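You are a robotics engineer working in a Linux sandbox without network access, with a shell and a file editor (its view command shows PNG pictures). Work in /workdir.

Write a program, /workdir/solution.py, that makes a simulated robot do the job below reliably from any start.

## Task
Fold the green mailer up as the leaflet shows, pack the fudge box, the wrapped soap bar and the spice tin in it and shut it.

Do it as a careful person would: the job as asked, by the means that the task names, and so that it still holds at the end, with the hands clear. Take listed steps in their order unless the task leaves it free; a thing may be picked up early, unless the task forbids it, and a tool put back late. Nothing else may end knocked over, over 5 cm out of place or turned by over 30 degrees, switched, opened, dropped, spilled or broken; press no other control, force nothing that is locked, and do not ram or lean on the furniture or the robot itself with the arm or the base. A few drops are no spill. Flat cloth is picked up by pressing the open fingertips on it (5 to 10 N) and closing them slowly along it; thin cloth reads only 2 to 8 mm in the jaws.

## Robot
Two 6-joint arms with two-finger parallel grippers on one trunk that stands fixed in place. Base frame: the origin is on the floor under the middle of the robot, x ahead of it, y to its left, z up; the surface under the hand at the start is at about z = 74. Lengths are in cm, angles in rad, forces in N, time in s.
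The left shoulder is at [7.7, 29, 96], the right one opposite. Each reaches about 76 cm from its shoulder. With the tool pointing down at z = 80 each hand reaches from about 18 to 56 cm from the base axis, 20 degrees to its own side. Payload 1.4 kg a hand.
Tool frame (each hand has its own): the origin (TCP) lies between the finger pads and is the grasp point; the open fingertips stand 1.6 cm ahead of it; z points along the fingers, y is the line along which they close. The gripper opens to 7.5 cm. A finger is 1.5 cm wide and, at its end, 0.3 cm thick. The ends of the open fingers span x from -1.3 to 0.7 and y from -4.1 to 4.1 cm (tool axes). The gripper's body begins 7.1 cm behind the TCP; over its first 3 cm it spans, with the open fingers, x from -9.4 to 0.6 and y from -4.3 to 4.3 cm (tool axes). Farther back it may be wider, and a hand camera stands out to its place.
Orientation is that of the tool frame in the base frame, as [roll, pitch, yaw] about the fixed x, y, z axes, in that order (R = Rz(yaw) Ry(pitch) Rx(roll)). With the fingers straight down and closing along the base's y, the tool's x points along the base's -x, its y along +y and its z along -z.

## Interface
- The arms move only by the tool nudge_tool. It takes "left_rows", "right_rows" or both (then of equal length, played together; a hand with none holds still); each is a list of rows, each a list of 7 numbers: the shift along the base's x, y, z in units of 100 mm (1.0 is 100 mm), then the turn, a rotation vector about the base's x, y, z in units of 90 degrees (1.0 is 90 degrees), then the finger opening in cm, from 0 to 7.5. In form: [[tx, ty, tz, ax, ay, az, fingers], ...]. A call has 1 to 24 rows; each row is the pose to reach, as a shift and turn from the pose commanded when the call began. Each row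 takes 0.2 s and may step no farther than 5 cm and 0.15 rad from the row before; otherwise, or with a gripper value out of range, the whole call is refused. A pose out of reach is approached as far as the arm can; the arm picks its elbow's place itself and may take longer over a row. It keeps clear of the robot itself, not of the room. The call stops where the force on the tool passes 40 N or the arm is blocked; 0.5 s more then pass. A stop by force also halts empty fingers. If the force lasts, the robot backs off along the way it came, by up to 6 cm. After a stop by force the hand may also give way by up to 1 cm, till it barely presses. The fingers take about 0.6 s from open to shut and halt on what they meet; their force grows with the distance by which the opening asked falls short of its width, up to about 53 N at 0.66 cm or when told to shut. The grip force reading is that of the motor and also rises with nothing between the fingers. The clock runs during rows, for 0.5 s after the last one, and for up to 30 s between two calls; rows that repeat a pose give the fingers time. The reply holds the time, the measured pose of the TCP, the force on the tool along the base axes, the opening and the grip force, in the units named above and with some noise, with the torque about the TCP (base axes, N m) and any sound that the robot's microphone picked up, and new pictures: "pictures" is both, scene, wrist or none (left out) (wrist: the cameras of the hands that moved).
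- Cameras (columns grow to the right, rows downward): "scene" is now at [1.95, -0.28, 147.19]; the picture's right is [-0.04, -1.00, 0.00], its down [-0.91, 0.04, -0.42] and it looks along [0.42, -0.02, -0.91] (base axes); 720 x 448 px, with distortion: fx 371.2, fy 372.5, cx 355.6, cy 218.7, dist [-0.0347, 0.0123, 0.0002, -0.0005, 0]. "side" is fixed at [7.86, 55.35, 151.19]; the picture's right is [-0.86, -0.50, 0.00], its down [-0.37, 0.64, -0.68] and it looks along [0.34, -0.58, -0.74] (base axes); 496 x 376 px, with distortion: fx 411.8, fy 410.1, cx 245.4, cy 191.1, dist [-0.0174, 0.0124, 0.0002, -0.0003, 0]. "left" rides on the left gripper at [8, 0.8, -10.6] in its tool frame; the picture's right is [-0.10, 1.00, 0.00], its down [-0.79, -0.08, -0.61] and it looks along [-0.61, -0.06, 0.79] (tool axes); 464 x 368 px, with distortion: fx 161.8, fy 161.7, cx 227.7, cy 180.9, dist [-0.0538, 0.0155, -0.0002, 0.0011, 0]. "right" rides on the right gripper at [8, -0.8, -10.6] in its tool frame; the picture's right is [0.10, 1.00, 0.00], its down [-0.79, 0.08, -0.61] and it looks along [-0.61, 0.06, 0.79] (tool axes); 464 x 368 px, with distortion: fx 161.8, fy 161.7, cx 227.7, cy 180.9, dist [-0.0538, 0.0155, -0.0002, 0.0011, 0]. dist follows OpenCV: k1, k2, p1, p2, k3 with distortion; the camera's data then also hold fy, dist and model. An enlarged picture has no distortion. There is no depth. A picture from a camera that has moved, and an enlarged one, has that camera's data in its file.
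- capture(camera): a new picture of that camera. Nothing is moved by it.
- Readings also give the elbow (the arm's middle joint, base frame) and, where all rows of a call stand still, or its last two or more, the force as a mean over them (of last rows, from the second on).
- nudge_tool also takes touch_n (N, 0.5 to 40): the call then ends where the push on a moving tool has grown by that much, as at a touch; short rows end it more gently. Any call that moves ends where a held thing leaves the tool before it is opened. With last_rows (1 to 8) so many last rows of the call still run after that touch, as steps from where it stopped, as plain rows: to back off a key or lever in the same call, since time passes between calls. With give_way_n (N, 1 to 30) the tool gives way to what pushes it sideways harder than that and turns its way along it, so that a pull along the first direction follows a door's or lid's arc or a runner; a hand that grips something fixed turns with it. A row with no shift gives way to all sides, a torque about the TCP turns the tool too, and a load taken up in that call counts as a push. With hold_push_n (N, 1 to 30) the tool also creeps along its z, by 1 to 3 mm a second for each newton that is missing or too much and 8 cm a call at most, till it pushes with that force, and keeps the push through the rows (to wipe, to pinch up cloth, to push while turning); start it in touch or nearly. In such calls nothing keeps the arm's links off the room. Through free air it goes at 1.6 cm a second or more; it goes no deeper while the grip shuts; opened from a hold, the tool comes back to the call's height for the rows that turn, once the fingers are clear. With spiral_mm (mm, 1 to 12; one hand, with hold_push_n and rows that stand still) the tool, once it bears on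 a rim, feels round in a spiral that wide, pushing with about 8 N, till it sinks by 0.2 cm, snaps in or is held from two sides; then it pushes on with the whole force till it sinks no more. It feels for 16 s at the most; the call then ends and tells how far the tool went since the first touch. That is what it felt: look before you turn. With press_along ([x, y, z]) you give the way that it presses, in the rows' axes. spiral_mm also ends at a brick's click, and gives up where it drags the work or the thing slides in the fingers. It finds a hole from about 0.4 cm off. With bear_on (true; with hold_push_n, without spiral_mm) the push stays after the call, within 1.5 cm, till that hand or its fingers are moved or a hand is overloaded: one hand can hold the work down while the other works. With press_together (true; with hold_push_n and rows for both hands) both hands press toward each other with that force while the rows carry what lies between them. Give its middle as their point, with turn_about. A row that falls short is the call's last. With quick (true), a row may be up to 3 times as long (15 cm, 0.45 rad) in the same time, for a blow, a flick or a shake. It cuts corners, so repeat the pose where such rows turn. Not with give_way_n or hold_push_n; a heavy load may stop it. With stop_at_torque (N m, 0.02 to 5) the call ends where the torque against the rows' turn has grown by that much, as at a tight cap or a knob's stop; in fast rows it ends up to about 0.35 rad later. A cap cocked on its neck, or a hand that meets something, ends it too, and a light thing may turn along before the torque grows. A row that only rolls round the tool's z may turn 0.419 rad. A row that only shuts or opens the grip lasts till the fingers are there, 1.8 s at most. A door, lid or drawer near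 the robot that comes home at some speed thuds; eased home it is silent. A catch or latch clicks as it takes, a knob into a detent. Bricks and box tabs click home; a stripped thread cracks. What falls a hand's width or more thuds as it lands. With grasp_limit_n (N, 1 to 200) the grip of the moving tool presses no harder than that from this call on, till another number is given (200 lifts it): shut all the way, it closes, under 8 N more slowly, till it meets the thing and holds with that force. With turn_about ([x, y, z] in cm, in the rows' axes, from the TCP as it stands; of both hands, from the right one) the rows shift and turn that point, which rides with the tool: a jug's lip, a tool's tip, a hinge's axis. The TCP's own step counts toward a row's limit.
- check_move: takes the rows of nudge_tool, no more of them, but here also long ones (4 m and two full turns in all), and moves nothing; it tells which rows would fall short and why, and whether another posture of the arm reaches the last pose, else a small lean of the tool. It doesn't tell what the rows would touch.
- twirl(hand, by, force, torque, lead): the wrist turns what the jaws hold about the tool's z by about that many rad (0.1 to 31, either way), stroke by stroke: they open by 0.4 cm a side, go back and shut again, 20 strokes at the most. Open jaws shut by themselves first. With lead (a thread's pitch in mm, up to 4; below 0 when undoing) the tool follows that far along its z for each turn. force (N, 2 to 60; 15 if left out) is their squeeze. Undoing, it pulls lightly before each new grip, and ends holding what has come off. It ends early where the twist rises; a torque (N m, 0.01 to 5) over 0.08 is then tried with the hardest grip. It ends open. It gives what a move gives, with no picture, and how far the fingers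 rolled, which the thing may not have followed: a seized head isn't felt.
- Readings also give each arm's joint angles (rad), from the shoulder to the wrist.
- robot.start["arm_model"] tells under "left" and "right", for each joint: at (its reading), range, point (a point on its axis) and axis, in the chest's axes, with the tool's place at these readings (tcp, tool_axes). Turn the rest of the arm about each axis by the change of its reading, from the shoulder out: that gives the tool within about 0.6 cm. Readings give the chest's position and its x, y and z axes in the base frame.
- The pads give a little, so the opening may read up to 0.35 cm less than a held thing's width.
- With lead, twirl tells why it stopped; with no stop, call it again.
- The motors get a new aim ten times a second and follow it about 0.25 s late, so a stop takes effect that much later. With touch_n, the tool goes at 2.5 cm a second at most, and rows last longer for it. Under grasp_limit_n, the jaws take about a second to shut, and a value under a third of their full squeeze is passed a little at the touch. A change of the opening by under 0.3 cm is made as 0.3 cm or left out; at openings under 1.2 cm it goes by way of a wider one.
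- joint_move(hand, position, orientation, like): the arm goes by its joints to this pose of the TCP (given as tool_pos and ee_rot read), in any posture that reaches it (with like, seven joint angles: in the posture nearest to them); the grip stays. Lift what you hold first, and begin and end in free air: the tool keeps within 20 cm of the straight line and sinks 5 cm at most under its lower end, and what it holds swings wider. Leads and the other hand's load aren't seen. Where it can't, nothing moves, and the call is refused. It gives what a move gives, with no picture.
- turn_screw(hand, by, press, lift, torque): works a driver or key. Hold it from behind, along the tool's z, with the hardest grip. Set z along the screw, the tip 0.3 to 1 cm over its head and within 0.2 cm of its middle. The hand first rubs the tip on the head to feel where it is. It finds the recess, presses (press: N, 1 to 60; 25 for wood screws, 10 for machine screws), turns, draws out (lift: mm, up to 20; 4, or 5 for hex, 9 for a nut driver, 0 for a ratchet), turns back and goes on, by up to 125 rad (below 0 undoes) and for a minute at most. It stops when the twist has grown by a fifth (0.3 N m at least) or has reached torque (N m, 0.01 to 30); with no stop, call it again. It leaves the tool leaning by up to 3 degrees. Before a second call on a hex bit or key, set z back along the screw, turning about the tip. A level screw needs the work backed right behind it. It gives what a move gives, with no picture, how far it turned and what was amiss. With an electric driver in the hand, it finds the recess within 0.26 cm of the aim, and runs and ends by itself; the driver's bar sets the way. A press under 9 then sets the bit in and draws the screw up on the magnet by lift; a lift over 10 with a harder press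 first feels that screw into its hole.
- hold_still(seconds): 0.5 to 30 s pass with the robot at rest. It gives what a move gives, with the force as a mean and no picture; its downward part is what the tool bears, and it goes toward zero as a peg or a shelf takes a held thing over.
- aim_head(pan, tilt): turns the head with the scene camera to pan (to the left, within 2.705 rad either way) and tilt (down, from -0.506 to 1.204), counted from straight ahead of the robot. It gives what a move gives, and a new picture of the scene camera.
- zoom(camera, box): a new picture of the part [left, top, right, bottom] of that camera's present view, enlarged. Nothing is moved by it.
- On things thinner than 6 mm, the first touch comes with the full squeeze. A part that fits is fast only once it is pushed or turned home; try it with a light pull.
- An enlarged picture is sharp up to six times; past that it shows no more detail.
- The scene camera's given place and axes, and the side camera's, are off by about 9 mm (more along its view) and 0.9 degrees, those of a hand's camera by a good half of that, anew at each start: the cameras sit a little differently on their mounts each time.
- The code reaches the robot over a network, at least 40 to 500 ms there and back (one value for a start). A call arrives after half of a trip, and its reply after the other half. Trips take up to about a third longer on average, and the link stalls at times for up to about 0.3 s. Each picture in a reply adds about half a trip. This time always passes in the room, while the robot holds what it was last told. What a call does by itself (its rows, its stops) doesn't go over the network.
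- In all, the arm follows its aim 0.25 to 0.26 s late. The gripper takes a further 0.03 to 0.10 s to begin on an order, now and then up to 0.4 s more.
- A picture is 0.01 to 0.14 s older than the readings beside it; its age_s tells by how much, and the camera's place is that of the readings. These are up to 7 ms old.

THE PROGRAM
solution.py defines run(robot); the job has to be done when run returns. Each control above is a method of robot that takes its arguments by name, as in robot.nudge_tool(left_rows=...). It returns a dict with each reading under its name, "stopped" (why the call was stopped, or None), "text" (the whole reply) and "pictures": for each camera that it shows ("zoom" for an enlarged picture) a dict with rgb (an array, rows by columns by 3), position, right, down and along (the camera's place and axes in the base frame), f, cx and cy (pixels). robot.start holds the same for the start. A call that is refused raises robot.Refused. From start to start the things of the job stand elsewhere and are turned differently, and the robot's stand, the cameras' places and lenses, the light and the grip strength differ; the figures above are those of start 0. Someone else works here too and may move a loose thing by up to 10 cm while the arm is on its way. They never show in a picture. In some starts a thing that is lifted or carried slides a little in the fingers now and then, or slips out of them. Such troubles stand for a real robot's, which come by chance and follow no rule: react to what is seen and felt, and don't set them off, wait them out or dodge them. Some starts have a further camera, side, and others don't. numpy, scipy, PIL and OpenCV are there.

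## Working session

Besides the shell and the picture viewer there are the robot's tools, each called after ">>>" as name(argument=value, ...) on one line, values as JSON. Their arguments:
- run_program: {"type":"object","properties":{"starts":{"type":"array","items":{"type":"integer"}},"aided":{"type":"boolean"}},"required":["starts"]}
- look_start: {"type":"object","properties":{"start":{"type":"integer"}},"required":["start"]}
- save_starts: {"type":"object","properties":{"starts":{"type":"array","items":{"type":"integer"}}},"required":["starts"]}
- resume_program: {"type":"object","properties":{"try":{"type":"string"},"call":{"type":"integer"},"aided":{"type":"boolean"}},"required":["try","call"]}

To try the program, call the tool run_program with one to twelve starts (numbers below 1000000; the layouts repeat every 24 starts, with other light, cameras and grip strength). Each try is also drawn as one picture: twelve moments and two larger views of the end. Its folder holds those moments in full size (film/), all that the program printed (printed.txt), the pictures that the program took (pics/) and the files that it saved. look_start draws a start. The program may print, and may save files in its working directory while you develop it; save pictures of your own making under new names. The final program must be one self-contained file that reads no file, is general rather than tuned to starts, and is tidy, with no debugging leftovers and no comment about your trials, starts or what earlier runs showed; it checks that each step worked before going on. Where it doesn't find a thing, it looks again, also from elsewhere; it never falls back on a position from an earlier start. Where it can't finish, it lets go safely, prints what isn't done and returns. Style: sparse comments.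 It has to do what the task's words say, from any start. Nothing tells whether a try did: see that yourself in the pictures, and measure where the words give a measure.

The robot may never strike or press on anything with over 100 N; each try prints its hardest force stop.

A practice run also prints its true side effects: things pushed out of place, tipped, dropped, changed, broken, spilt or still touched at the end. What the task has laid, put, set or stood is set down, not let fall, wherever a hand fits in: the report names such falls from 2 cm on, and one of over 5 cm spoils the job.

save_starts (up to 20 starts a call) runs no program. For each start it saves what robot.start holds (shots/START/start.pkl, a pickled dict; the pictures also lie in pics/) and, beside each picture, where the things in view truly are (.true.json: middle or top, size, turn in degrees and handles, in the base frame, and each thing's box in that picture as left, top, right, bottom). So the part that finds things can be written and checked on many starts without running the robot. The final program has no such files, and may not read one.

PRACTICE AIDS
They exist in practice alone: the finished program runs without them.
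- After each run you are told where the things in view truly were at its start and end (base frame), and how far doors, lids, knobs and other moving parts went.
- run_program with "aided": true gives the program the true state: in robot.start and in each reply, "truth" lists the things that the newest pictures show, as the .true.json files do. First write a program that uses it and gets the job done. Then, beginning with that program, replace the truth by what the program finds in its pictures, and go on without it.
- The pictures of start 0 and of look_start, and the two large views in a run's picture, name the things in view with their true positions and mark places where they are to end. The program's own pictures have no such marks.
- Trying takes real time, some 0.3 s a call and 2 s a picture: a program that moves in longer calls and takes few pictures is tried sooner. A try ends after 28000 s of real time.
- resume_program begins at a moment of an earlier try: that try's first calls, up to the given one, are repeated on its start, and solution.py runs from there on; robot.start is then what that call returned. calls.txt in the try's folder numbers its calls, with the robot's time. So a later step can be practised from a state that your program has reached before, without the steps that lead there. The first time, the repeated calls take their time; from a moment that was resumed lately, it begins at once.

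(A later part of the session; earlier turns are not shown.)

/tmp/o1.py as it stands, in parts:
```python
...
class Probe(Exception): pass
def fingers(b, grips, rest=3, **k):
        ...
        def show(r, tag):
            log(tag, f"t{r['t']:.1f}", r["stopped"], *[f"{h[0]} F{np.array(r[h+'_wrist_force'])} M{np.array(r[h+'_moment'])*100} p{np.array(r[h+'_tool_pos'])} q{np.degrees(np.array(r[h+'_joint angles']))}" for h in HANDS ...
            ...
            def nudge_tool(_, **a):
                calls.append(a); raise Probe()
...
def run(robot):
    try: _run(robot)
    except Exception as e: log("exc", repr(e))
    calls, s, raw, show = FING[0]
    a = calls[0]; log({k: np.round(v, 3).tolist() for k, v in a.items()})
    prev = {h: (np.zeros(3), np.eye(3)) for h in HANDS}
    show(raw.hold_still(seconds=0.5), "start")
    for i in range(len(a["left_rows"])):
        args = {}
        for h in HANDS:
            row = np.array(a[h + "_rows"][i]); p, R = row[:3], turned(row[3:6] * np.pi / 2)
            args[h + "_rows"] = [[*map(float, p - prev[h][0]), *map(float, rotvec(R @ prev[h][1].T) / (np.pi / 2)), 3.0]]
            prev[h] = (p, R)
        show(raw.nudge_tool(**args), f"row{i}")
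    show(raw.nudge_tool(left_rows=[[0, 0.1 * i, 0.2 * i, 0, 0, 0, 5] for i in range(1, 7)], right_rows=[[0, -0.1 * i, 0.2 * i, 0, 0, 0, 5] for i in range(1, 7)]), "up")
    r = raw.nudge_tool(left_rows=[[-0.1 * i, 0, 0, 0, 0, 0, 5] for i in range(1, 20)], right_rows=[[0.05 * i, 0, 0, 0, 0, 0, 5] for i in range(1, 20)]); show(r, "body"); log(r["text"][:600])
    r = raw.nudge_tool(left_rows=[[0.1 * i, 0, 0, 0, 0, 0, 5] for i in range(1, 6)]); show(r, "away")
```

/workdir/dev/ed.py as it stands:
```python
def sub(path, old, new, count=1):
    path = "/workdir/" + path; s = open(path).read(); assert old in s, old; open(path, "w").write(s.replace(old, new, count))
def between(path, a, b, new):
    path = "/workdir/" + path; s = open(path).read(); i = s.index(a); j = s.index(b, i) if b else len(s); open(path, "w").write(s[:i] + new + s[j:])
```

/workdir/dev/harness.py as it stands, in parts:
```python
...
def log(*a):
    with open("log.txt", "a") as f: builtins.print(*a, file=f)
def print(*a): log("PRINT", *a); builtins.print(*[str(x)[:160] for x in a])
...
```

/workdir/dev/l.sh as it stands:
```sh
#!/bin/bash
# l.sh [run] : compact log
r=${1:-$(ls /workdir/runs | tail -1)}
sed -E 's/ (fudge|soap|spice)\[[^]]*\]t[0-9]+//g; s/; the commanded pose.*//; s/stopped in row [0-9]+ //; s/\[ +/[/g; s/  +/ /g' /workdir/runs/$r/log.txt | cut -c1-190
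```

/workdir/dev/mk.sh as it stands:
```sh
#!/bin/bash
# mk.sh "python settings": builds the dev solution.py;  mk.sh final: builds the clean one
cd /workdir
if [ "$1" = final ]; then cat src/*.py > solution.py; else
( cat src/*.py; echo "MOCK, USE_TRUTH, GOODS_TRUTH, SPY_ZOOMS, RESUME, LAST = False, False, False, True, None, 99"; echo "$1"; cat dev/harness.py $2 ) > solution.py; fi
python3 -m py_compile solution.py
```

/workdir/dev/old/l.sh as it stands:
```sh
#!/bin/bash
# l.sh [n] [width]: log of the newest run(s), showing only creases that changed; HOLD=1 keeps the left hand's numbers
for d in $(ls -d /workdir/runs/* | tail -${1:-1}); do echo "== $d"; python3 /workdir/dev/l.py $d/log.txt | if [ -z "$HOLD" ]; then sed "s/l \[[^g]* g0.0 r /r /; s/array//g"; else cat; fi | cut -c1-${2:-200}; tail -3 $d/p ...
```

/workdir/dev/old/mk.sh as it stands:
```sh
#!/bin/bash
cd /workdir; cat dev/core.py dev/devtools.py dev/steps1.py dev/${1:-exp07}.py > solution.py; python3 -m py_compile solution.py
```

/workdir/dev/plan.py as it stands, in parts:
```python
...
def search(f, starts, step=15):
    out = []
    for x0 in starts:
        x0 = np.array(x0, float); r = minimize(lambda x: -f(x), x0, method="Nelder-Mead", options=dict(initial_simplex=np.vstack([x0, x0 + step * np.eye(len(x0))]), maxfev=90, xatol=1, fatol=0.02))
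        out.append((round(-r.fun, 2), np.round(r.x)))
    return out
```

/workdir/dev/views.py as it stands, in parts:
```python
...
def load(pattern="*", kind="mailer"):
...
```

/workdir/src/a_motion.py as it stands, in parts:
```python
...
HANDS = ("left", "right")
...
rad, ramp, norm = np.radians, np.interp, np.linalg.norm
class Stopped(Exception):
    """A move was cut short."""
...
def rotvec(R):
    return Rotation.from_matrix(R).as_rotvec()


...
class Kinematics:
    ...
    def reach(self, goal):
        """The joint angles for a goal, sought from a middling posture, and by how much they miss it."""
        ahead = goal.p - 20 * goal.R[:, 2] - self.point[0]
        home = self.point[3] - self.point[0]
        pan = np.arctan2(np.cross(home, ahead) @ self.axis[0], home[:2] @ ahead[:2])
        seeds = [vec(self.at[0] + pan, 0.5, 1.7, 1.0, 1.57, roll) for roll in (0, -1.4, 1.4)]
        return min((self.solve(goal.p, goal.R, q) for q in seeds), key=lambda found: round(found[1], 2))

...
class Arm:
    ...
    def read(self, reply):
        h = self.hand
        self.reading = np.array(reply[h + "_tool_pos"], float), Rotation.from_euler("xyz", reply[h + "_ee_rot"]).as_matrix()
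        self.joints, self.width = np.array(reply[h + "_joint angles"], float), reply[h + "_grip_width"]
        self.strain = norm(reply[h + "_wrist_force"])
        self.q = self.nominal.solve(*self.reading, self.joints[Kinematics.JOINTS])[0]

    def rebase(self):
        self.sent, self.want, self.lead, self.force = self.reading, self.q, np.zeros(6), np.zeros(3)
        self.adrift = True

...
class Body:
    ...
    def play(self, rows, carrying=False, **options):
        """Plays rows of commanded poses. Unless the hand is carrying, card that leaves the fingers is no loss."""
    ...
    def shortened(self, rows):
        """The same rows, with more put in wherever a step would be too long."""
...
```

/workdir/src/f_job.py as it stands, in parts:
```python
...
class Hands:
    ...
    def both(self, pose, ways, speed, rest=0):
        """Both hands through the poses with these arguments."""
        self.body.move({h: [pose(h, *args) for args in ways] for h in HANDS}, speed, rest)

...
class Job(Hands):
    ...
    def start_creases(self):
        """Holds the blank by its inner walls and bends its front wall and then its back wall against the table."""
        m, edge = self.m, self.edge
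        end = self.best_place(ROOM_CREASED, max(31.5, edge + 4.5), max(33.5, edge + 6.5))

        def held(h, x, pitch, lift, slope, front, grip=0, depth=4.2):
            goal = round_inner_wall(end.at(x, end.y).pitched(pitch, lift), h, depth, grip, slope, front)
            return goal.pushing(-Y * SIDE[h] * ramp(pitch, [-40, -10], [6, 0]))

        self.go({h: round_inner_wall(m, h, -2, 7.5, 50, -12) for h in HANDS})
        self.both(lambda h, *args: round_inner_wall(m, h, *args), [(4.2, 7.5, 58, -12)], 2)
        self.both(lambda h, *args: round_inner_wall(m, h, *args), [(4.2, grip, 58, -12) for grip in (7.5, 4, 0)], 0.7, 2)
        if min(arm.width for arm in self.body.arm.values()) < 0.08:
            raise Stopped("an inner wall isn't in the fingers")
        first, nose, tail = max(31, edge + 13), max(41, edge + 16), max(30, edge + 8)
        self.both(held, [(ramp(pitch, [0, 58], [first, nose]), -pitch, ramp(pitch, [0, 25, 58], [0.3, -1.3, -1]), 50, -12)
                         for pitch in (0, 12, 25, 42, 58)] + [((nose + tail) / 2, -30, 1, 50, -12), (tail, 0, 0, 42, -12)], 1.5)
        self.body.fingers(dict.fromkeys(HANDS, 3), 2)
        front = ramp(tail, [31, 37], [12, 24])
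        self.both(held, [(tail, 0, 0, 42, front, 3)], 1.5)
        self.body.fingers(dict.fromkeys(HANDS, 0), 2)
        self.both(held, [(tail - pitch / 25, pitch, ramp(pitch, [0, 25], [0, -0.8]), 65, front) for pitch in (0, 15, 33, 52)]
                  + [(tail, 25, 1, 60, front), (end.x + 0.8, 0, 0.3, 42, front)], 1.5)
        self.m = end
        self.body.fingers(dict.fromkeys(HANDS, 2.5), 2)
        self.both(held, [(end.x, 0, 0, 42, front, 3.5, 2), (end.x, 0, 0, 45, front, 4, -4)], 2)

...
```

```bash
cd /workdir; d=$(ls -d runs/* | tail -1); echo $d; cut -c1-420 $d/log.txt
```

```text
runs/111_start312
== 2 start_creases () call 87 t 123
 [88] l[21.9 -0.4  6.1] d[-0.3  0.4  0.3] g7.5 r[21.7 -0.   6.1] d[-0.1  0.   0.4] g7.5 | box(34.0,-0.6,11) LI=36 RI=42 fudge[29. -9.  1.]t0 soap[33.8  2.   1. ]t0 spice[-29.8   7.2   1. ]t0
 [89] l[17.9 -0.5  2.1] d[-0.5  0.5 -0.3] g7.5 r[17.7 -0.5  2.2] d[-0.2  0.5 -0.3] g7.5 | 
 [90] l[17.4  0.3  1.8] d[ 0.  -0.3  0.1] g0.2 r[17.3 -0.1  1.5] d[0.2 0.1 0.3] g0.2 | LT=6 LI=51 RT=5 RI=52
 [92] l[18.5  0.5  1.8] d[ 0.3 -0.6 -0.3] g0.2 r[16.1 -6.8  1.8] d[ 0.1 -0.5 -0.3] g0.2 | box(30.5,-0.2,0) base=6 front=11 back=3 LO=-4 LI=42 RO=-3 RT=2 RI=42
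 [93] l[18.7  0.2  1.8] d[ 0.1 -0.3 -0.3] g3.0 r[16.2 -7.1  1.8] d[-0.  -0.2 -0.3] g3.0 | box(30.1,-0.2,1) base=0 back=-1 LT=2 LI=37
Traceback (most recent call last):
  File "solution.py", line 2113, in run
    try: job.run(); print("FINISHED")
         ~~~~~~~^^
  File "solution.py", line 1427, in run
    self.fold_tray()
    ~~~~~~~~~~~~~~^^
  File "solution.py", line 1467, in fold_tray
    self.achieve("the long creases aren't started", lambda m: m["front"] > 5 and m["back"] > 9,
    ~~~~~~~~~~~~^^^^^^^^^^^^^^^^^^^^^^^^^^^^^^^^^^^^^^^^^^^^^^^^^^^^^^^^^^^^^^^^^^^^^^^^^^^^^^^
  File "solution.py", line 2094, in dev_achieve
    return _achieve(job, what, done, logged, *args, **k)
  File "solution.py", line 1414, in achieve
    step(*args)
    ~~~~^^^^^^^
  File "solution.py", line 2092, in logged
    log(f"== {s.k} {step.__name__} {a} call {s.n} t {s.t:.0f}"); s.tried.append(f"{s.k}"); return step(*a)
                                                                                                  ~~~~^^^^
  File "solution.py", line 1530, in start_creases
    self.both(held, [(tail, 0, 0, 42, front, 3)], 1.5)
    ~~~~~~~~~^^^^^^^^^^^^^^^^^^^^^^^^^^^^^^^^^^^^^^^^^
  File "solution.py", line 1248, in both
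    self.body.move({h: [pose(h, *args) for args in ways] for h in HANDS}, speed, rest)
    ~~~~~~~~~~~~~~^^^^^^^^^^^^^^^^^^^^^^^^^^^^^^^^^^^^^^^^^^^^^^^^^^^^^^^^^^^^^^^^^^^^
  File "solution.py", line 272, in move
    self.play({h: seq + seq[-1:] * rest for h, seq in rows.items()}, **options)
    ~~~~~~~~~^^^^^^^^^^^^^^^^^^^^^^^^^^^^^^^^^^^^^^^^^^^^^^^^^^^^^^^^^^^^^^^^^^
  File "solution.py", line 2137, in <lambda>
    Body.play = lambda b, rows, **k: (_play if FING[0] else logged_play)(b, rows, **k)
                                     ~~~~~~~~~~~~~~~~~~~~~~~~~~~~~~~~~~~^^^^^^^^^^^^^^
  File "solution.py", line 304, in play
    reply = self.robot.nudge_tool(**args)
  File "solution.py", line 2130, in nudge_tool
    calls.append(a); raise Probe()
                     ^^^^^^^^^^^^^
<run_path>.Probe

PRINT CRASH ge_tool(**args)
  File "solution.py", line 2130, in nudge_tool
    calls.append(a); raise Probe()
                     ^^^^^^^^^^^^^
<run_path>.Probe

PRINT steps 2 t 139
{'left_rows': [[0.015, -0.005, 0.058, 0.0, -0.042, 0.046, 3.0], [0.007, -0.002, 0.076, -0.003, -0.072, 0.079, 3.0], [-0.002, 0.001, 0.095, -0.007, -0.101, 0.111, 3.0], [-0.012, 0.004, 0.114, -0.01, -0.131, 0.144, 3.0], [-0.024, 0.007, 0.133, -0.013, -0.16, 0.177, 3.0], [-0.02, 0.022, 0.139, -0.01, -0.191, 0.211, 3.0]], 'right_rows': [[0.014, 0.007, 0.052, -0.001, -0.043, -0.047, 3.0], [0.005, 0.006, 0.064, 0.001, -0.
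start t140.1 None l F[-0.3 -0.5  0.1] M[0. 1. 1.] p[30.5 19.  76.4] q[ -1.4  42.1   0.  119.9  31.7  42.9 -11. ] r F[-1.7 -0.1  0.3] M[-3. -3.  0.] p[ 30.1 -19.1  76.3] q[ -0.7  42.1   0.  119.5  33.1  44.  -13.5]
row0 t140.9 None l F[ 0.4  0.7 -1. ] M[ 2. -3.  0.] p[29.3 18.9 76.4] q[ -1.8  38.8   0.  126.1  25.4  42.7  -7.7] r F[ 0.5 -0.8 -0.8] M[-9.  2.  5.] p[ 29.1 -19.   76.2] q[ -1.1  39.3   0.  125.2  27.1  44.  -10.5]
row1 t141.7 None l F[ 0.6 -0.8 -1.6] M[ 4.  3. -2.] p[29.4 18.9 76.3] q[ -2.2  36.3   0.  130.5  18.3  42.6  -4.6] r F[ 1.8 -0.3 -1.1] M[-3.  0.  1.] p[ 29.1 -19.1  76.1] q[ -1.8  36.3   0.  130.4  19.5  43.8  -7. ]
row2 t142.5 None l F[ 0.6 -0.5 -2. ] M[ 2. -3.  3.] p[29.2 18.9 76.5] q[ -2.7  33.4   0.  135.5  11.1  42.5  -0.8] r F[ 2.  -0.2 -1. ] M[-3.  1.  1.] p[ 29.1 -19.   76.2] q[ -2.2  33.4   0.  135.2  12.   43.7  -3.3]
row3 t143.5 None l F[-0.2  0.6 -1.5] M[ 7. -5.  5.] p[29.4 18.9 76.6] q[ -3.5  30.8   0.  140.5   3.   42.2   3.2] r F[ 1.8 -0.5 -1.9] M[-6.  5.  2.] p[ 29.4 -19.   76.3] q[ -2.8  30.9   0.  140.1   3.3  43.4   0.7]
row4 t144.3 None l F[ 1.5  0.6 -1.4] M[ 3. -4.  3.] p[29.1 18.9 76.9] q[ -3.9  28.4   0.  145.2  -4.2  42.1   6.1] r F[ 0.8  0.  -1.8] M[1. 2. 0.] p[ 28.9 -19.   76.5] q[ -3.4  28.4   0.  145.1  -3.5  43.4   3.9]
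row5 t145.1 None l F[ 0.4  0.6 -1.8] M[ 2. -2. -1.] p[29.1 18.8 77. ] q[ -4.4  26.6   0.  149.9 -12.6  41.9  10.1] r F[ 0.9  0.4 -2.8] M[2. 1. 1.] p[ 28.9 -19.   76.6] q[ -3.8  26.8   0.  149.5 -11.7  43.5   7.7]
up t146.9 None l F[0.2 0.  0.2] M[3. 1. 2.] p[30.2 25.1 88.8] q[-18.3   3.9   0.  135.2  36.6  40.6  -8.3] r F[ 0.2  0.7 -1. ] M[-3.  1. -2.] p[ 30.1 -25.3  88.4] q[-17.8   4.    0.  135.1  36.8  42.2 -10.2]
body t148.5 None l F[ 1.2  0.5 -1.1] M[3. 2. 2.] p[26.  25.2 89.2] q[-22.   -3.2   0.  141.3  43.1  40.6 -14.7] r F[-1.7  1.4  0.7] M[-3.  6.  1.] p[ 31.8 -25.4  88.7] q[-16.7   7.    0.  130.7  37.7  42.2  -9.4]
t: 148.5
left_tool_pos: [25.97, 25.24, 89.15]
left_ee_rot: [-2.293, 0.175, -2.925]
left_wrist_force: [1.2, 0.5, -1.1]
left_moment: [0.03, 0.02, 0.02]
left_grip_width: 5.03
left_gripper_force: 0.1
left_joint angles: [-0.384, -0.056, 0.0, 2.466, 0.752, 0.709, -0.257]
left_elbow: [6.5, 30.2, 122.4]
left hand out of reach, approached as far as the arm can: row 5 (row 5: the arm would meet the robot's body; short by 0.7 cm and 0.0 rad)
right_tool_pos: [31.77, -25.38, 88.74]
right_ee_rot: [2.323, 0.2, 2.962]
right_wrist_force: [-1.7, 1.4, 0.7]
right_moment: [-0.03, 0.06, 0.01]
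right_grip_width: 5.03
away t150.1 None l F[-1.3  0.8  0.7] M[ 1.  3. -3.] p[30.2 25.3 89.3] q[-18.6   3.9   0.  133.9  38.8  40.3  -9.5] r F[-1.4  1.2  0.2] M[-7.  3.  4.] p[ 31.8 -25.4  88.7] q[-16.7   7.1   0.  130.6  37.7  42.1  -9.4]
```

```bash
cd /workdir; python3 - <<'EOF'
s=open('/tmp/o1.py').read()
i=s.index('    prev = {h')
s=s[:i]+'''    for n in (2,):
        r = raw.nudge_tool(**{k: v[:n] for k, v in a.items()}); show(r, f"first{n}")
    back = {k: [[*(-np.array(v[1][:6]) * f).tolist(), 3.0] for f in (0.5, 1)] for k, v in a.items()}
    show(raw.nudge_tool(**back), "back")
    r = raw.nudge_tool(**a); show(r, "all"); log(r["text"])
'''
s=s.replace('log({k: np.round(v, 3).tolist() for k, v in a.items()})','pass')
open('/tmp/o2.py','w').write(s)
EOF
dev/mk.sh "RESUME=('108_start312', 2); LAST=2" /tmp/o2.py; grep -n "" runs/108_start312/calls.txt | sed -n 90,96p | cut -c1-700; python3 -c "
import pickle,numpy as np
s=pickle.load(open('shots/0/start.pkl','rb'));print(np.degrees(s['arm_model']['left']['range']))"
```

```text
90:90 137.8 s nudge_tool
91:91 140.0 s nudge_tool
92:92 141.2 s nudge_tool
93:93 142.3 s nudge_tool
94:94 143.7 s nudge_tool
95:95 145.9 s nudge_tool
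96:96 147.9 s nudge_tool
[[-148.0001551   173.00002258]
 [ -88.0000148   118.00008495]
 [   0.            0.        ]
 [   2.00019566  175.00021824]
 [ -88.0000148    88.0000148 ]
 [   2.00019566  178.00022526]
 [-118.00008495  118.00008495]]
```

>>> resume_program(try="108_start312", call=86, aided=true)

```text
start 312: the program ran to its end; ended at 143 s after 10 calls; force stops 0; side effects: none; picture: runs/112_start312/film.png
truly, at the start (base frame, cm): green mailer middle [34.6, 8.0, 74.1], turned -55.0 degrees; fudge box middle [31.2, -31.0, 75.0], turned -99.0 degrees; green mailer inside top [34.9, 8.2, 74.3], turned -55.0 degrees; wrapped soap bar middle [42.9, -33.5, 75.0], turned -107.0 degrees; spice tin middle [35.6, 29.9, 75.0], turned -105.0 degrees; green mailer right front ear middle [34.5, -6.8, 74.1], turned to -0.0 degrees (shut 90.0, open 0.0); green mailer left outer wall middle [27.2, 18.5, 74.1], turned to -0.0 degrees (shut 90.0, open 0.0); green mailer front wall middle [27.5, 3.0, 74.1], turned to 0.0 degrees (shut 90.0, open 0.0); green mailer back wall middle [41.7, 13.0, 74.1], turned to -0.0 degrees (shut 90.0, open 0.0); green mailer left front ear middle [20.7, 12.8, 74.1], turned to -0.0 degrees (shut 90.0, open 0.0); green mailer left back ear middle [34.7, 22.7, 74.1], turned to 0.0 degrees (shut 90.0, open 0.0); green mailer left wall top middle [25.2, 21.3, 74.1], turned to 0.0 degrees (shut 90.0, open 0.0); green mailer right wall top middle [44.0, -5.3, 74.1], turned to 0.0 degrees (shut 90.0, open 0.0); green mailer right outer wall middle [42.1, -2.6, 74.1], turned to -0.0 degrees (shut 90.0, open 0.0); green mailer left inner wall middle [23.3, 24.0, 74.1], turned to 0.0 degrees (shut 90.0, open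 0.0); green mailer right inner wall middle [45.9, -8.0, 74.1], turned to 0.0 degrees (shut 90.0, open 0.0)
truly, at the end (base frame, cm): green mailer middle [30.4, -0.3, 74.7], turned -89.0 degrees; fudge box middle [31.2, -31.0, 75.0], turned -99.0 degrees; green mailer inside top [30.8, -0.3, 74.8], turned -89.0 degrees; wrapped soap bar middle [42.9, -33.5, 75.0], turned -107.0 degrees; spice tin middle [35.6, 29.9, 75.0], turned -105.0 degrees; green mailer left inner wall middle [30.2, 18.8, 75.9], turned to 36.6 degrees (shut 90.0, open 0.0); green mailer right inner wall middle [30.7, -19.2, 76.2], turned to 41.5 degrees (shut 90.0, open 0.0); green mailer left wall top middle [30.2, 16.0, 74.2], turned to 2.1 degrees (shut 90.0, open 0.0); green mailer right wall top middle [30.6, -16.6, 74.2], turned to 2.1 degrees (shut 90.0, open 0.0); green mailer right outer wall middle [30.6, -13.2, 74.5], turned to -3.7 degrees (shut 90.0, open 0.0); green mailer left outer wall middle [30.2, 12.6, 74.5], turned to -4.4 degrees (shut 90.0, open 0.0); green mailer right front ear middle [22.0, -12.4, 75.3], turned to 0.0 degrees (shut 90.0, open 0.0); green mailer left front ear middle [21.7, 11.6, 75.4], turned to 0.1 degrees (shut 90.0, open 0.0); green mailer left back ear middle [38.8, 11.8, 74.6], turned to 0.1 degrees (shut 90.0, open 0.0); green mailer right back ear middle [39.1, -12.2, 74.5], turned to 0.1 degrees (shut 90.0, open 0.0); green mailer left lid wing middle [47.5, 10.9, 74.4], turned to 0.1 degrees (shut 90.0, open 0.0)
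truly, parts that move: green mailer right front ear turns from 90 (shut) to 0 (open) degrees: -0 at the start, -0 to -0 on the way, 0 at the end; green mailer left outer wall turns from 90 (shut) to 0 (open) degrees: -0 at the start, -4.4 to 0.9 on the way, -4.4 at the end; green mailer front wall turns from 90 (shut) to 0 (open) degrees: 0 at the start, 0 to 0 on the way, 0 at the end; green mailer back wall turns from 90 (shut) to 0 (open) degrees: -0 at the start, -0 to -0 on the way, -0 at the end; green mailer left front ear turns from 90 (shut) to 0 (open) degrees: -0 at the start, -0 to 0.1 on the way, 0.1 at the end; green mailer left back ear turns from 90 (shut) to 0 (open) degrees: 0 at the start, 0 to 0.1 on the way, 0.1 at the end; green mailer left wall top turns from 90 (shut) to 0 (open) degrees: 0 at the start, 0 to 5.9 on the way, 2.1 at the end; green mailer right wall top turns from 90 (shut) to 0 (open) degrees: 0 at the start, 0 to 5.2 on the way, 2.1 at the end
CRASH ge_tool(**args)
  File "solution.py", line 2130, in nudge_tool
    calls.append(a); raise Probe()
                     ^^^^^^^^^^^^^
<run_path>.Probe

steps 2 t 139
```

```bash
cd /workdir; d=$(ls -d runs/* | tail -1); echo $d; sed -n '/PRINT steps/,$p' $d/log.txt | cut -c1-300
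```

```text
runs/112_start312
PRINT steps 2 t 139
first2 t140.1 None l F[ 1.4  0.  -1.8] M[ 0.  2. -4.] p[29.3 18.9 76.4] q[ -2.1  36.2   0.  130.4  18.9  42.7  -4.9] r F[ 2.3 -0.6 -1. ] M[-3.  2.  1.] p[ 29.1 -19.1  76.2] q[ -1.7  36.3   0.  130.1  20.   43.8  -7. ]
back t141.3 None l F[-2.1 -0.8  0.4] M[ 0. -7.  4.] p[30.6 19.1 76.4] q[ -1.5  42.2   0.  119.7  31.7  42.9 -10.8] r F[-1.5 -0.2  0. ] M[0. 0. 1.] p[ 30.2 -18.9  76.3] q[ -0.6  41.9   0.  119.8  32.3  43.7 -12.9]
all t143.2 None l F[ 0.5  0.9 -1.4] M[ 1.  1. -3.] p[29.4 18.9 77.1] q[ -4.3  26.5   0.  149.7 -13.1  42.2  10.3] r F[ 0.8 -0.1 -2.1] M[-2. -1.  1.] p[ 29.2 -19.   76.7] q[ -3.7  26.6   0.  149.7 -12.8  43.5   8.5]
t: 143.2
left_tool_pos: [29.41, 18.9, 77.09]
left_ee_rot: [-2.279, 0.161, -2.944]
left_wrist_force: [0.5, 0.9, -1.4]
left_moment: [0.01, 0.01, -0.03]
left_grip_width: 3.03
left_gripper_force: 0.0
left_joint angles: [-0.075, 0.463, 0.0, 2.613, -0.229, 0.737, 0.18]
left_elbow: [19.79, 31.0, 119.6]
right_tool_pos: [29.18, -18.96, 76.7]
right_ee_rot: [2.305, 0.18, 2.974]
right_wrist_force: [0.8, -0.1, -2.1]
right_moment: [-0.02, -0.01, 0.01]
right_grip_width: 3.03
right_gripper_force: 0.0
right_joint angles: [-0.065, 0.464, 0.0, 2.613, -0.223, 0.759, 0.148]
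right_elbow: [19.8, -30.9, 119.61]
left joints allow a turn about the tool's z of: [2.443, -1.92]
right joints allow a turn about the tool's z of: [1.92, -2.443]
chest position: [-0.02, -0.0, 96.01]
chest axes: [[1.0, 0.0, 0.0], [0.0, 1.0, 0.0], [0.0, 0.0, 1.0]]
head pan, tilt: [0.0, 1.119]
```

```bash
cd /workdir; cat > /tmp/e.py <<'EOF'
exec(open('/workdir/dev/ed.py').read())
between('src/a_motion.py', '    def play(self, rows', '    def shortened', '''    def play(self, rows, carrying=False, **options):
        """Plays rows of commanded poses. Unless the hand is carrying, card that leaves the fingers is no loss."""
        self.heard, missed = "", 0
        while any(rows.values()):
            rows, args = self.shortened(rows), dict(options)
            for h, seq in rows.items():
                p0, R0 = self.arm[h].sent
                args[h + "_rows"] = [[*map(float, (p - p0) / 10), *map(float, rotvec(R @ R0.T) / (np.pi / 2)), float(grip)]
                                     for p, R, grip in seq[:24]]
            reply = self.robot.nudge_tool(**args)
            self.heard += reply["text"]
            lost = not carrying and re.search(r"stopped in row (\\d+).*left the tool", reply["text"])
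            short = re.findall(r"(\\w+) hand out of reach.*?row (\\d+).*?short by ([\\d.]+) cm and ([\\d.]+) rad", reply["text"])
            played = int(lost[1]) - 1 if lost else int(short[0][1]) if short else 24
            for h, arm in self.arm.items():
                arm.read(reply)
                if lost:
                    rows.setdefault(h, [arm.sent + (arm.grip,)] * max(map(len, rows.values())))
                    arm.sent, arm.adrift = arm.reading, True
                elif h in rows:
                    arm.sent = rows[h][:played][-1][:2]
            for h, _, distance, angle in short:
                missed, self.arm[h].adrift = missed + float(distance) + 4 * float(angle) + 0.05, True
            if not lost and (reply["stopped"] or missed > 1.3):
                for h in HANDS if reply["stopped"] else rows:
                    self.arm[h].rebase()
                raise Stopped(reply["stopped"] or "out of reach")
            rows = {h: seq[played:] for h, seq in rows.items()}

''')
EOF
python3 /tmp/e.py; dev/mk.sh "RESUME=('108_start312', 2); LAST=2"
```

```text
(no output)
```

>>> resume_program(try="108_start312", call=86, aided=true)

```text
start 312: the program ran to its end; ended at 156 s after 15 calls; force stops 0; side effects: none; picture: runs/113_start312/film.png
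truly, at the start (base frame, cm): green mailer middle [34.6, 8.0, 74.1], turned -55.0 degrees; fudge box middle [31.2, -31.0, 75.0], turned -99.0 degrees; green mailer inside top [34.9, 8.2, 74.3], turned -55.0 degrees; wrapped soap bar middle [42.9, -33.5, 75.0], turned -107.0 degrees; spice tin middle [35.6, 29.9, 75.0], turned -105.0 degrees; green mailer right front ear middle [34.5, -6.8, 74.1], turned to -0.0 degrees (shut 90.0, open 0.0); green mailer left outer wall middle [27.2, 18.5, 74.1], turned to -0.0 degrees (shut 90.0, open 0.0); green mailer front wall middle [27.5, 3.0, 74.1], turned to 0.0 degrees (shut 90.0, open 0.0); green mailer back wall middle [41.7, 13.0, 74.1], turned to -0.0 degrees (shut 90.0, open 0.0); green mailer left front ear middle [20.7, 12.8, 74.1], turned to -0.0 degrees (shut 90.0, open 0.0); green mailer left back ear middle [34.7, 22.7, 74.1], turned to 0.0 degrees (shut 90.0, open 0.0); green mailer left wall top middle [25.2, 21.3, 74.1], turned to 0.0 degrees (shut 90.0, open 0.0); green mailer right wall top middle [44.0, -5.3, 74.1], turned to 0.0 degrees (shut 90.0, open 0.0); green mailer right outer wall middle [42.1, -2.6, 74.1], turned to -0.0 degrees (shut 90.0, open 0.0); green mailer left inner wall middle [23.3, 24.0, 74.1], turned to 0.0 degrees (shut 90.0, open 0.0); green mailer right inner wall middle [45.9, -8.0, 74.1], turned to 0.0 degrees (shut 90.0, open 0.0)
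truly, at the end (base frame, cm): green mailer middle [33.9, -0.2, 75.8], turned -90.0 degrees; fudge box middle [31.2, -31.0, 75.0], turned -99.0 degrees; green mailer inside top [34.4, -0.2, 75.9], turned -90.0 degrees; wrapped soap bar middle [42.9, -33.5, 75.0], turned -107.0 degrees; spice tin middle [35.6, 29.9, 75.0], turned -105.0 degrees; green mailer right inner wall middle [34.4, -19.1, 77.4], turned to 41.5 degrees (shut 90.0, open 0.0); green mailer left inner wall middle [34.1, 18.8, 77.2], turned to 36.6 degrees (shut 90.0, open 0.0); green mailer right wall top middle [34.0, -16.5, 75.5], turned to 1.9 degrees (shut 90.0, open 0.0); green mailer left wall top middle [33.7, 16.1, 75.5], turned to 1.9 degrees (shut 90.0, open 0.0); green mailer right front ear middle [25.9, -12.2, 78.4], turned to 0.0 degrees (shut 90.0, open 0.0); green mailer left front ear middle [25.7, 11.7, 78.4], turned to 0.1 degrees (shut 90.0, open 0.0); green mailer right outer wall middle [34.0, -13.1, 75.7], turned to -3.4 degrees (shut 90.0, open 0.0); green mailer left outer wall middle [33.8, 12.7, 75.7], turned to -2.8 degrees (shut 90.0, open 0.0); green mailer left back ear middle [42.2, 11.8, 74.4], turned to 0.1 degrees (shut 90.0, open 0.0); green mailer right back ear middle [42.4, -12.1, 74.5], turned to 0.1 degrees (shut 90.0, open 0.0); napkin middle [62.3, -53.3, 76.7], its own corners [[66.1, -53.1, 74.6], [70.0, -59.3, 76.5], [53.7, -66.2, 74.6], [54.4, -41.4, 78.4]], 36% lying open
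truly, parts that move: green mailer right front ear turns from 90 (shut) to 0 (open) degrees: -0 at the start, -0 to -0 on the way, 0 at the end; green mailer left outer wall turns from 90 (shut) to 0 (open) degrees: -0 at the start, -4.4 to 0.9 on the way, -2.8 at the end; green mailer front wall turns from 90 (shut) to 0 (open) degrees: 0 at the start, 0 to 0 on the way, 0 at the end; green mailer back wall turns from 90 (shut) to 0 (open) degrees: -0 at the start, -0 to -0 on the way, -0 at the end; green mailer left front ear turns from 90 (shut) to 0 (open) degrees: -0 at the start, -0 to 0.1 on the way, 0.1 at the end; green mailer left back ear turns from 90 (shut) to 0 (open) degrees: 0 at the start, 0 to 0.1 on the way, 0.1 at the end; green mailer left wall top turns from 90 (shut) to 0 (open) degrees: 0 at the start, 0 to 6.7 on the way, 1.9 at the end; green mailer right wall top turns from 90 (shut) to 0 (open) degrees: 0 at the start, 0 to 5.2 on the way, 1.9 at the end
until here
steps 2 t 156
```

```bash
cd /workdir; d=$(ls -d runs/* | tail -1); echo $d; cut -c1-200 $d/log.txt | head -50
```

```text
runs/113_start312
== 2 start_creases () call 87 t 123
 [88] l[21.9 -0.5  6.2] d[-0.3  0.5  0.3] g7.5 r[21.7 -0.   6. ] d[-0.1  0.   0.4] g7.5 | box(34.0,-0.6,11) LI=36 RI=42 fudge[29. -9.  1.]t0 soap[33.8  2.   1. ]t0 spice[-29.8   7.2   1. ]t0
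 [89] l[17.9 -0.5  2.1] d[-0.5  0.5 -0.3] g7.5 r[17.8 -0.6  2.2] d[-0.4  0.6 -0.3] g7.5 | 
 [90] l[17.4  0.3  1.7] d[ 0.1 -0.3  0.1] g0.2 r[17.3 -0.1  1.5] d[0.2 0.1 0.3] g0.2 | LT=6 LI=51 RT=5 RI=53
 [92] l[18.5  0.4  1.8] d[ 0.3 -0.6 -0.3] g0.2 r[16.1 -6.8  1.7] d[ 0.1 -0.5 -0.2] g0.2 | box(30.4,-0.0,0) base=6 front=10 back=3 LO=-4 LT=3 LI=42 RO=-3 RT=2 RI=42
 [93] l[18.8  0.1  1.8] d[ 0.  -0.2 -0.3] g3.0 r[16.1 -7.1  1.8] d[ 0.  -0.2 -0.3] g3.0 | box(30.0,-0.1,1) base=0 back=0 LI=37
 [94] l[18.8 -1.3  1.5] d[-0.   1.1  0. ] g3.0 r[16.  -8.1  1.3] d[0.2 0.8 0.2] g3.0 | 
 [95] l[18.7 -0.4  1.5] d[ 0.1  0.2 -0. ] g0.2 r[16.1 -7.4  1.3] d[0.  0.1 0.2] g0.2 | LI=41
 [97] l[18.2  2.1  1.6] d[-0.   0.9  0.2] g0.2 r[16.6 -4.8  1.6] d[0.2 0.8 0.2] g0.2 | box(32.8,0.0,1) base=3 back=13
 [98] l[17.7  0.6  1.7] d[0.1 0.2 0.1] g2.5 r[18.   0.6  1.6] d[-0.1  0.2  0.2] g2.5 | box(33.3,0.0,0) base=14 LI=37
 [99] l[23.6  0.3  7.4] d[-0.  -0.3  0. ] g3.9 r[23.6  0.3  7.3] d[ 0.  -0.3  0. ] g3.9 | 
LOOK[101] (33.4,0.0,1) s0.88 base=14 front=10 back=14 LT=19 LI=18 RT=20 RI=22
PRINT until here
PRINT steps 2 t 156
```

```bash
cd /workdir; cat > /tmp/e.py <<'EOF'
exec(open('/workdir/dev/ed.py').read())
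F='src/f_job.py'
sub(F, """        self.body.fingers(dict.fromkeys(HANDS, 3), 2)
        front = ramp(tail, [31, 37], [12, 24])
        self.both(held, [(tail, 0, 0, 42, front, 3)], 1.5)
""", """        self.body.fingers(dict.fromkeys(HANDS, 2.4), 2)
        front = ramp(tail, [31, 37], [12, 24])
        self.both(held, [(tail, 0, 0.4, 42, -12, 2.4), (tail, 0, 0.4, 42, front, 2.4)], 1.5)
""")
EOF
python3 /tmp/e.py; dev/mk.sh "RESUME=('108_start312', 20)"; cat dev/t.sh
```

```text
#!/bin/bash
# t.sh [run]: compact log of the tuck
/workdir/dev/l.sh $1 | sed -n '/== 2[0-9]/,$p' | grep -v "left the tool" | sed -E 's/left right front=88 back=88 //; s/ [lr]\[[^]]*\] d\[/ d[/g; s/ hinge\[/ H[/; s/ rear\[/ R[/; s/ front\[/ F[/' | cut -c1-150
```

>>> resume_program(try="108_start312", call=501, aided=true)

```text
start 312: the program ran to its end; ended at 1112 s after 42 calls; force stops 0; side effects: none; picture: runs/114_start312/film.png
truly, at the start (base frame, cm): green mailer middle [34.6, 8.0, 74.1], turned -55.0 degrees; fudge box middle [31.2, -31.0, 75.0], turned -99.0 degrees; green mailer inside top [34.9, 8.2, 74.3], turned -55.0 degrees; wrapped soap bar middle [42.9, -33.5, 75.0], turned -107.0 degrees; spice tin middle [35.6, 29.9, 75.0], turned -105.0 degrees; green mailer right front ear middle [34.5, -6.8, 74.1], turned to -0.0 degrees (shut 90.0, open 0.0); green mailer left outer wall middle [27.2, 18.5, 74.1], turned to -0.0 degrees (shut 90.0, open 0.0); green mailer front wall middle [27.5, 3.0, 74.1], turned to 0.0 degrees (shut 90.0, open 0.0); green mailer back wall middle [41.7, 13.0, 74.1], turned to -0.0 degrees (shut 90.0, open 0.0); green mailer left front ear middle [20.7, 12.8, 74.1], turned to -0.0 degrees (shut 90.0, open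 0.0); green mailer left back ear middle [34.7, 22.7, 74.1], turned to 0.0 degrees (shut 90.0, open 0.0); green mailer left wall top middle [25.2, 21.3, 74.1], turned to 0.0 degrees (shut 90.0, open 0.0); green mailer right wall top middle [44.0, -5.3, 74.1], turned to 0.0 degrees (shut 90.0, open 0.0); green mailer right outer wall middle [42.1, -2.6, 74.1], turned to -0.0 degrees (shut 90.0, open 0.0); green mailer left inner wall middle [23.3, 24.0, 74.1], turned to 0.0 degrees (shut 90.0, open 0.0); green mailer right inner wall middle [45.9, -8.0, 74.1], turned to 0.0 degrees (shut 90.0, open 0.0)
truly, at the end (base frame, cm): green mailer middle [40.0, 0.3, 74.1], turned -89.0 degrees; fudge box middle [40.3, -5.2, 75.3], turned -179.0 degrees; green mailer inside top [40.4, 0.3, 74.3], turned -89.0 degrees; wrapped soap bar middle [39.9, 5.3, 75.3], turned -177.0 degrees; spice tin middle [39.8, 0.4, 75.3], turned 169.0 degrees; green mailer left wall top middle [39.8, 9.8, 80.3], turned to 78.3 degrees (shut 90.0, open 0.0); green mailer right wall top middle [40.2, -9.3, 80.3], turned to 85.5 degrees (shut 90.0, open 0.0); green mailer left front ear middle [36.6, 9.7, 77.1], turned to 89.5 degrees (shut 90.0, open 0.0); green mailer right front ear middle [37.0, -9.3, 77.1], turned to 89.5 degrees (shut 90.0, open 0.0); green mailer left outer wall middle [39.8, 10.1, 77.2], turned to 89.7 degrees (shut 90.0, open 0.0); green mailer right outer wall middle [40.2, -9.6, 77.2], turned to 89.6 degrees (shut 90.0, open 0.0); green mailer left inner wall middle [39.8, 9.4, 77.4], turned to 100.9 degrees (shut 90.0, open 0.0); green mailer left lid wing middle [39.9, 9.0, 77.8], turned to 89.0 degrees (shut 90.0, open 0.0); green mailer right inner wall middle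 [40.2, -8.9, 77.3], turned to 93.8 degrees (shut 90.0, open 0.0); green mailer right lid wing middle [40.3, -8.5, 77.8], turned to 89.0 degrees (shut 90.0, open 0.0); napkin middle [62.3, -53.3, 76.7], its own corners [[66.1, -53.1, 74.6], [70.0, -59.3, 76.5], [53.7, -66.2, 74.6], [54.4, -41.4, 78.4]], 36% lying open
truly, parts that move: green mailer right front ear turns from 90 (shut) to 0 (open) degrees: -0 at the start, -0 to 89.5 on the way, 89.5 at the end; green mailer left outer wall turns from 90 (shut) to 0 (open) degrees: -0 at the start, -0 to 89.7 on the way, 89.7 at the end; green mailer front wall turns from 90 (shut) to 0 (open) degrees: 0 at the start, 0 to 89.5 on the way, 89.2 at the end; green mailer back wall turns from 90 (shut) to 0 (open) degrees: -0 at the start, -0 to 91.3 on the way, 91.2 at the end; green mailer left front ear turns from 90 (shut) to 0 (open) degrees: -0 at the start, -0 to 89.5 on the way, 89.5 at the end; green mailer left back ear turns from 90 (shut) to 0 (open) degrees: 0 at the start, 0 to 0 on the way, 0 at the end; green mailer left wall top turns from 90 (shut) to 0 (open) degrees: 0 at the start, 0 to 78.9 on the way, 78.3 at the end; green mailer right wall top turns from 90 (shut) to 0 (open) degrees: 0 at the start, 0 to 85.9 on the way, 85.5 at the end
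FINISHED
steps 20 21 t 1112
```

```bash
cd /workdir; dev/t.sh | cut -c1-200
```

```text
== 20 bend_flap ('right',) call 502 t 1020
 [503] d[0. 0.3 0. ] g7.5 | box(38.3,0.5,0) front=89 back=90 LT=79 LI=100 LW=68 RO=90 RT=86 RI=93 RW=68 H[5.8 17.2] R[8.7 26.5] F[1.7 24. ]
 [504] d[-0.3 0.1 0.1] g7.5 | H[5.8 17.2] R[9.5 21.2] F[2.3 19.1]
 [505] d[-0. 0.2 0.1] g0.2 | box(39.9,0.4,0) lid=5 flap=4 H[5.9 17.4] R[5.8 20.1] F[5.6 20.1]
 [506] d[0.1 -0. -0.3] g0.2 | base=10 lid=1 flap=92 H[10.3 16.9] R[7.5 17.2] F[7.5 17. ]
 [507] d[0. 0.3 0.6] g2.1 | base=5 flap=130 H[9.3 17.1] R[6.9 15.5] F[6.6 13.4]
 [508] d[0. 0. 0.1] g6.9 | base=0 flap=66 H[7.5 17.2] R[0.5 22.4] F[-4.4 17.5]
 [509] | LO=90 H[7.5 17.2] R[-11.2 22.3] F[-11.2 22.3]
LOOK[510] (39.9,0.4,-1) s0.81 flap=66 LW=69 RW=67
== 21 close_lid ('right',) call 510 t 1040
 [511] d[0. -0.1 -0.1] g4.6 d[0. -0.1 0.2] g4.5 | H[5.9 17.2] R[2.7 14.6] F[7.2 14.6]
 [512] d[0.3 0.7 0.4] g4.6 d[0. 0.6 0.6] g4.5 | H[5.9 17.2] R[2. 12.5] F[6.6 12.4]
 [513] d[0.1 -0.2 0.1] g4.6 d[0.1 -0.3 -0.1] g4.5 | H[5.9 17.2] R[2.9 13.1] F[7.5 13.2]
 [514] d[0.1 0.1 -0.2] g4.6 d[0. 0.1 -0. ] g4.5 | H[5.9 17.2] R[2.5 13.1] F[7. 13.1]
 [515] d[-0.6 -0.3 0.3] g2.1 d[-0.6 -0.3 0.5] g2.1 | LW=141 RW=138 H[6. 17.2] R[3.9 12.6] F[6.1 12.6]
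 [516] d[-0.5 0. 0.5] g2.1 d[-0.5 0. 0.7] g2.1 | box(39.5,0.6,-1) lid=48 H[-3.2 13.5] R[-0.8 8.5] F[0.5 10. ]
 [517] d[-0.1 -0.2 0. ] g3.6 | RW=88 H[-3. 13.7] R[-1.7 9.8] F[0.7 12.6]
LOOK[518] (39.4,0.5,-1) s0.53 lid=51 flap=65 LW=88 RW=89 ERR LW:88/143
 [520] d[0.1 0.7 0.4] g7.5 | H[-3.1 13.6] R[-0.4 16.8] F[-7.8 15.7]
 [521] d[-0.3 0.4 0.5] g7.5 | flap=69 H[-3.1 13.6] R[0.5 13.1] F[-6.8 11.8]
 [522] d[-0.4 0.3 -0.2] g5.9 d[-0.3 0.1 0.5] g2.1 | box(39.8,0.4,2) flap=108 H[-2.9 13.4] R[1.9 9.9] F[-4.1 9.9]
LOOK[523] (39.8,0.5,2) s0.71 lid=46 flap=68 LW=87 RW=89 ERR flap:68/108 LW:87/143
 [524] d[-0.3 0.4 -0.3] g5.9 | flap=113 H[-2.9 13.2] R[2.1 9.5] F[-3.9 9.6]
 [525] d[-0.1 -0.3 -0.1] g3.6 | LW=88 RFE=90 H[-2.9 13.2] R[2.1 9.5] F[-3.8 9.5]
 [526] d[-0.2 0.2 -0.3] g5.6 | lid=52 flap=119 H[-3.2 12.8] R[2. 9.4] F[-3.7 9.2]
LOOK[527] (39.8,0.5,2) s0.71 lid=44 flap=71 LW=89 RW=89 ERR lid:44/52 flap:71/119
 [529] d[-0.1 -0.2 0.3] g5.0 | lid=63 flap=129 H[-4.4 11. ] R[1.3 8.6] F[-3.6 7.4]
LOOK[530] (39.7,0.5,2) s0.65 lid=53 flap=66 LW=87 RW=85 ERR lid:53/63 flap:66/129
 [531] d[-0. -0.2 -0. ] g4.7 | lid=69 flap=126 H[-4.9 9.9] R[0.2 8.4] F[-4. 6.3]
LOOK[532] (39.7,0.5,2) s0.61 lid=71 flap=66 LW=89 RW=88 ERR flap:66/126
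 [533] d[-0.1 -0.8 -0.2] g4.8 | flap=122 H[-5. 9.6] R[0.2 8. ] F[-4.4 6.8]
 [534] d[-0. -1.1 0.3] g7.5 | lid=78 flap=99 H[-5.4 8.2] R[0.4 7.2] F[-7.1 6.5]
 [535] d[-0.2 -1.5 0.3] g7.5 | lid=91 flap=88 H[-5.6 5.8] R[0.1 6. ] F[-7.4 5.9]
 [536] d[-0.4 -0.4 0.6] g7.5 | H[-5.6 5.8] R[-0.4 19.8] F[-7.9 19.7]
LOOK[540] (39.5,0.5,1) s0.79 lid=95 flap=83 LW=69 RW=68 ERR LW:69/89 RW:68/89
 [541] d[-0. -0. 0.2] g0.0 | H[-5.4 5.8] R[0. 18.8] F[0. 18.8]
SIDE lid 92/91 flap 79/88
PRINT FINISHED
PRINT steps 20 21 t 1112
```

```bash
cd /workdir; for d in runs/095_* runs/103_* runs/107_* runs/108_*; do echo $d $(grep -v LOOK $d/log.txt | grep -oE "\bLT=[-0-9]+" | tail -4 | tr '\n' ' ') $(grep -v LOOK $d/log.txt | grep -oE "\bRT=[-0-9]+" | tail -4| tr '\n' ' ') "|" $(grep -E "^== 1[0-3]" $d/log.txt | awk '{print $3 $4}' | tr '\n' ' '); done; sed -n '/^== 10/,/^== 14/p' runs/108_start312/log.txt | grep -v LOOK | grep -E "==|click|LT=|RT=" | cut -c1-160
```

```text
runs/095_start26 LT=58 LT=61 LT=70 LT=79 RT=61 RT=70 RT=81 RT=93 | roll_side('right',) push_wing_back('left',) roll_side('left',)
runs/095_start28 LT=61 LT=67 LT=73 LT=80 RT=63 RT=73 RT=76 RT=81 | roll_side('right',) push_wing_back('left',) roll_side('left',)
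runs/095_start29 LT=63 LT=80 LT=94 LT=92 RT=56 RT=63 RT=69 RT=81 | roll_side('left',) push_wing_back('right',) roll_side('right',)
runs/095_start30 LT=71 LT=66 LT=71 LT=80 RT=63 RT=80 RT=86 RT=83 | roll_side('right',) push_wing_back('left',) roll_side('left',)
runs/103_start1 LT=69 LT=73 LT=80 LT=84 RT=63 RT=74 RT=80 RT=77 | roll_side('right',) push_wing_back('left',) roll_side('left',)
runs/103_start14 LT=67 LT=79 LT=86 LT=95 RT=80 RT=83 RT=89 RT=86 | roll_side('right',) push_wing_back('left',) roll_side('left',)
runs/103_start17 LT=62 LT=65 LT=76 LT=80 RT=62 RT=70 RT=76 RT=80 | roll_side('right',) push_wing_back('left',) roll_side('left',)
runs/103_start19 LT=49 LT=58 LT=73 LT=81 RT=66 RT=76 RT=80 RT=83 | roll_side('right',) push_wing_back('left',) roll_side('left',)
runs/103_start28 LT=65 LT=69 LT=78 LT=82 RT=80 RT=82 RT=80 RT=89 | roll_side('right',) push_wing_back('left',) roll_side('left',)
runs/103_start6 LT=66 LT=73 LT=82 LT=86 RT=68 RT=80 RT=89 RT=86 | roll_side('right',) push_wing_back('left',) roll_side('left',)
runs/107_start19 LT=81 RT=83 |
runs/108_start312 LT=63 LT=66 LT=73 LT=80 RT=73 RT=85 RT=90 RT=86 | roll_side('right',) push_wing_back('left',) roll_side('left',)
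runs/108_start314 LT=56 LT=64 LT=79 LT=82 RT=74 RT=80 RT=78 RT=75 | roll_side('right',) roll_side('right',) push_wing_back('left',) roll_side('left',)
runs/108_start315 LT=70 LT=80 LT=84 LT=94 RT=61 RT=75 RT=81 RT=78 | roll_side('right',) push_wing_back('left',) roll_side('left',)
runs/108_start317 LT=6 LT=2 RT=6 RT=2 |
runs/108_start319 LT=70 LT=66 LT=68 LT=79 RT=71 RT=80 RT=94 RT=92 | roll_side('right',) push_wing_back('left',) roll_side('left',)
runs/108_start320 LT=60 LT=73 LT=82 LT=80 RT=61 RT=69 RT=72 RT=81 | roll_side('left',) push_wing_back('right',) roll_side('right',)
```

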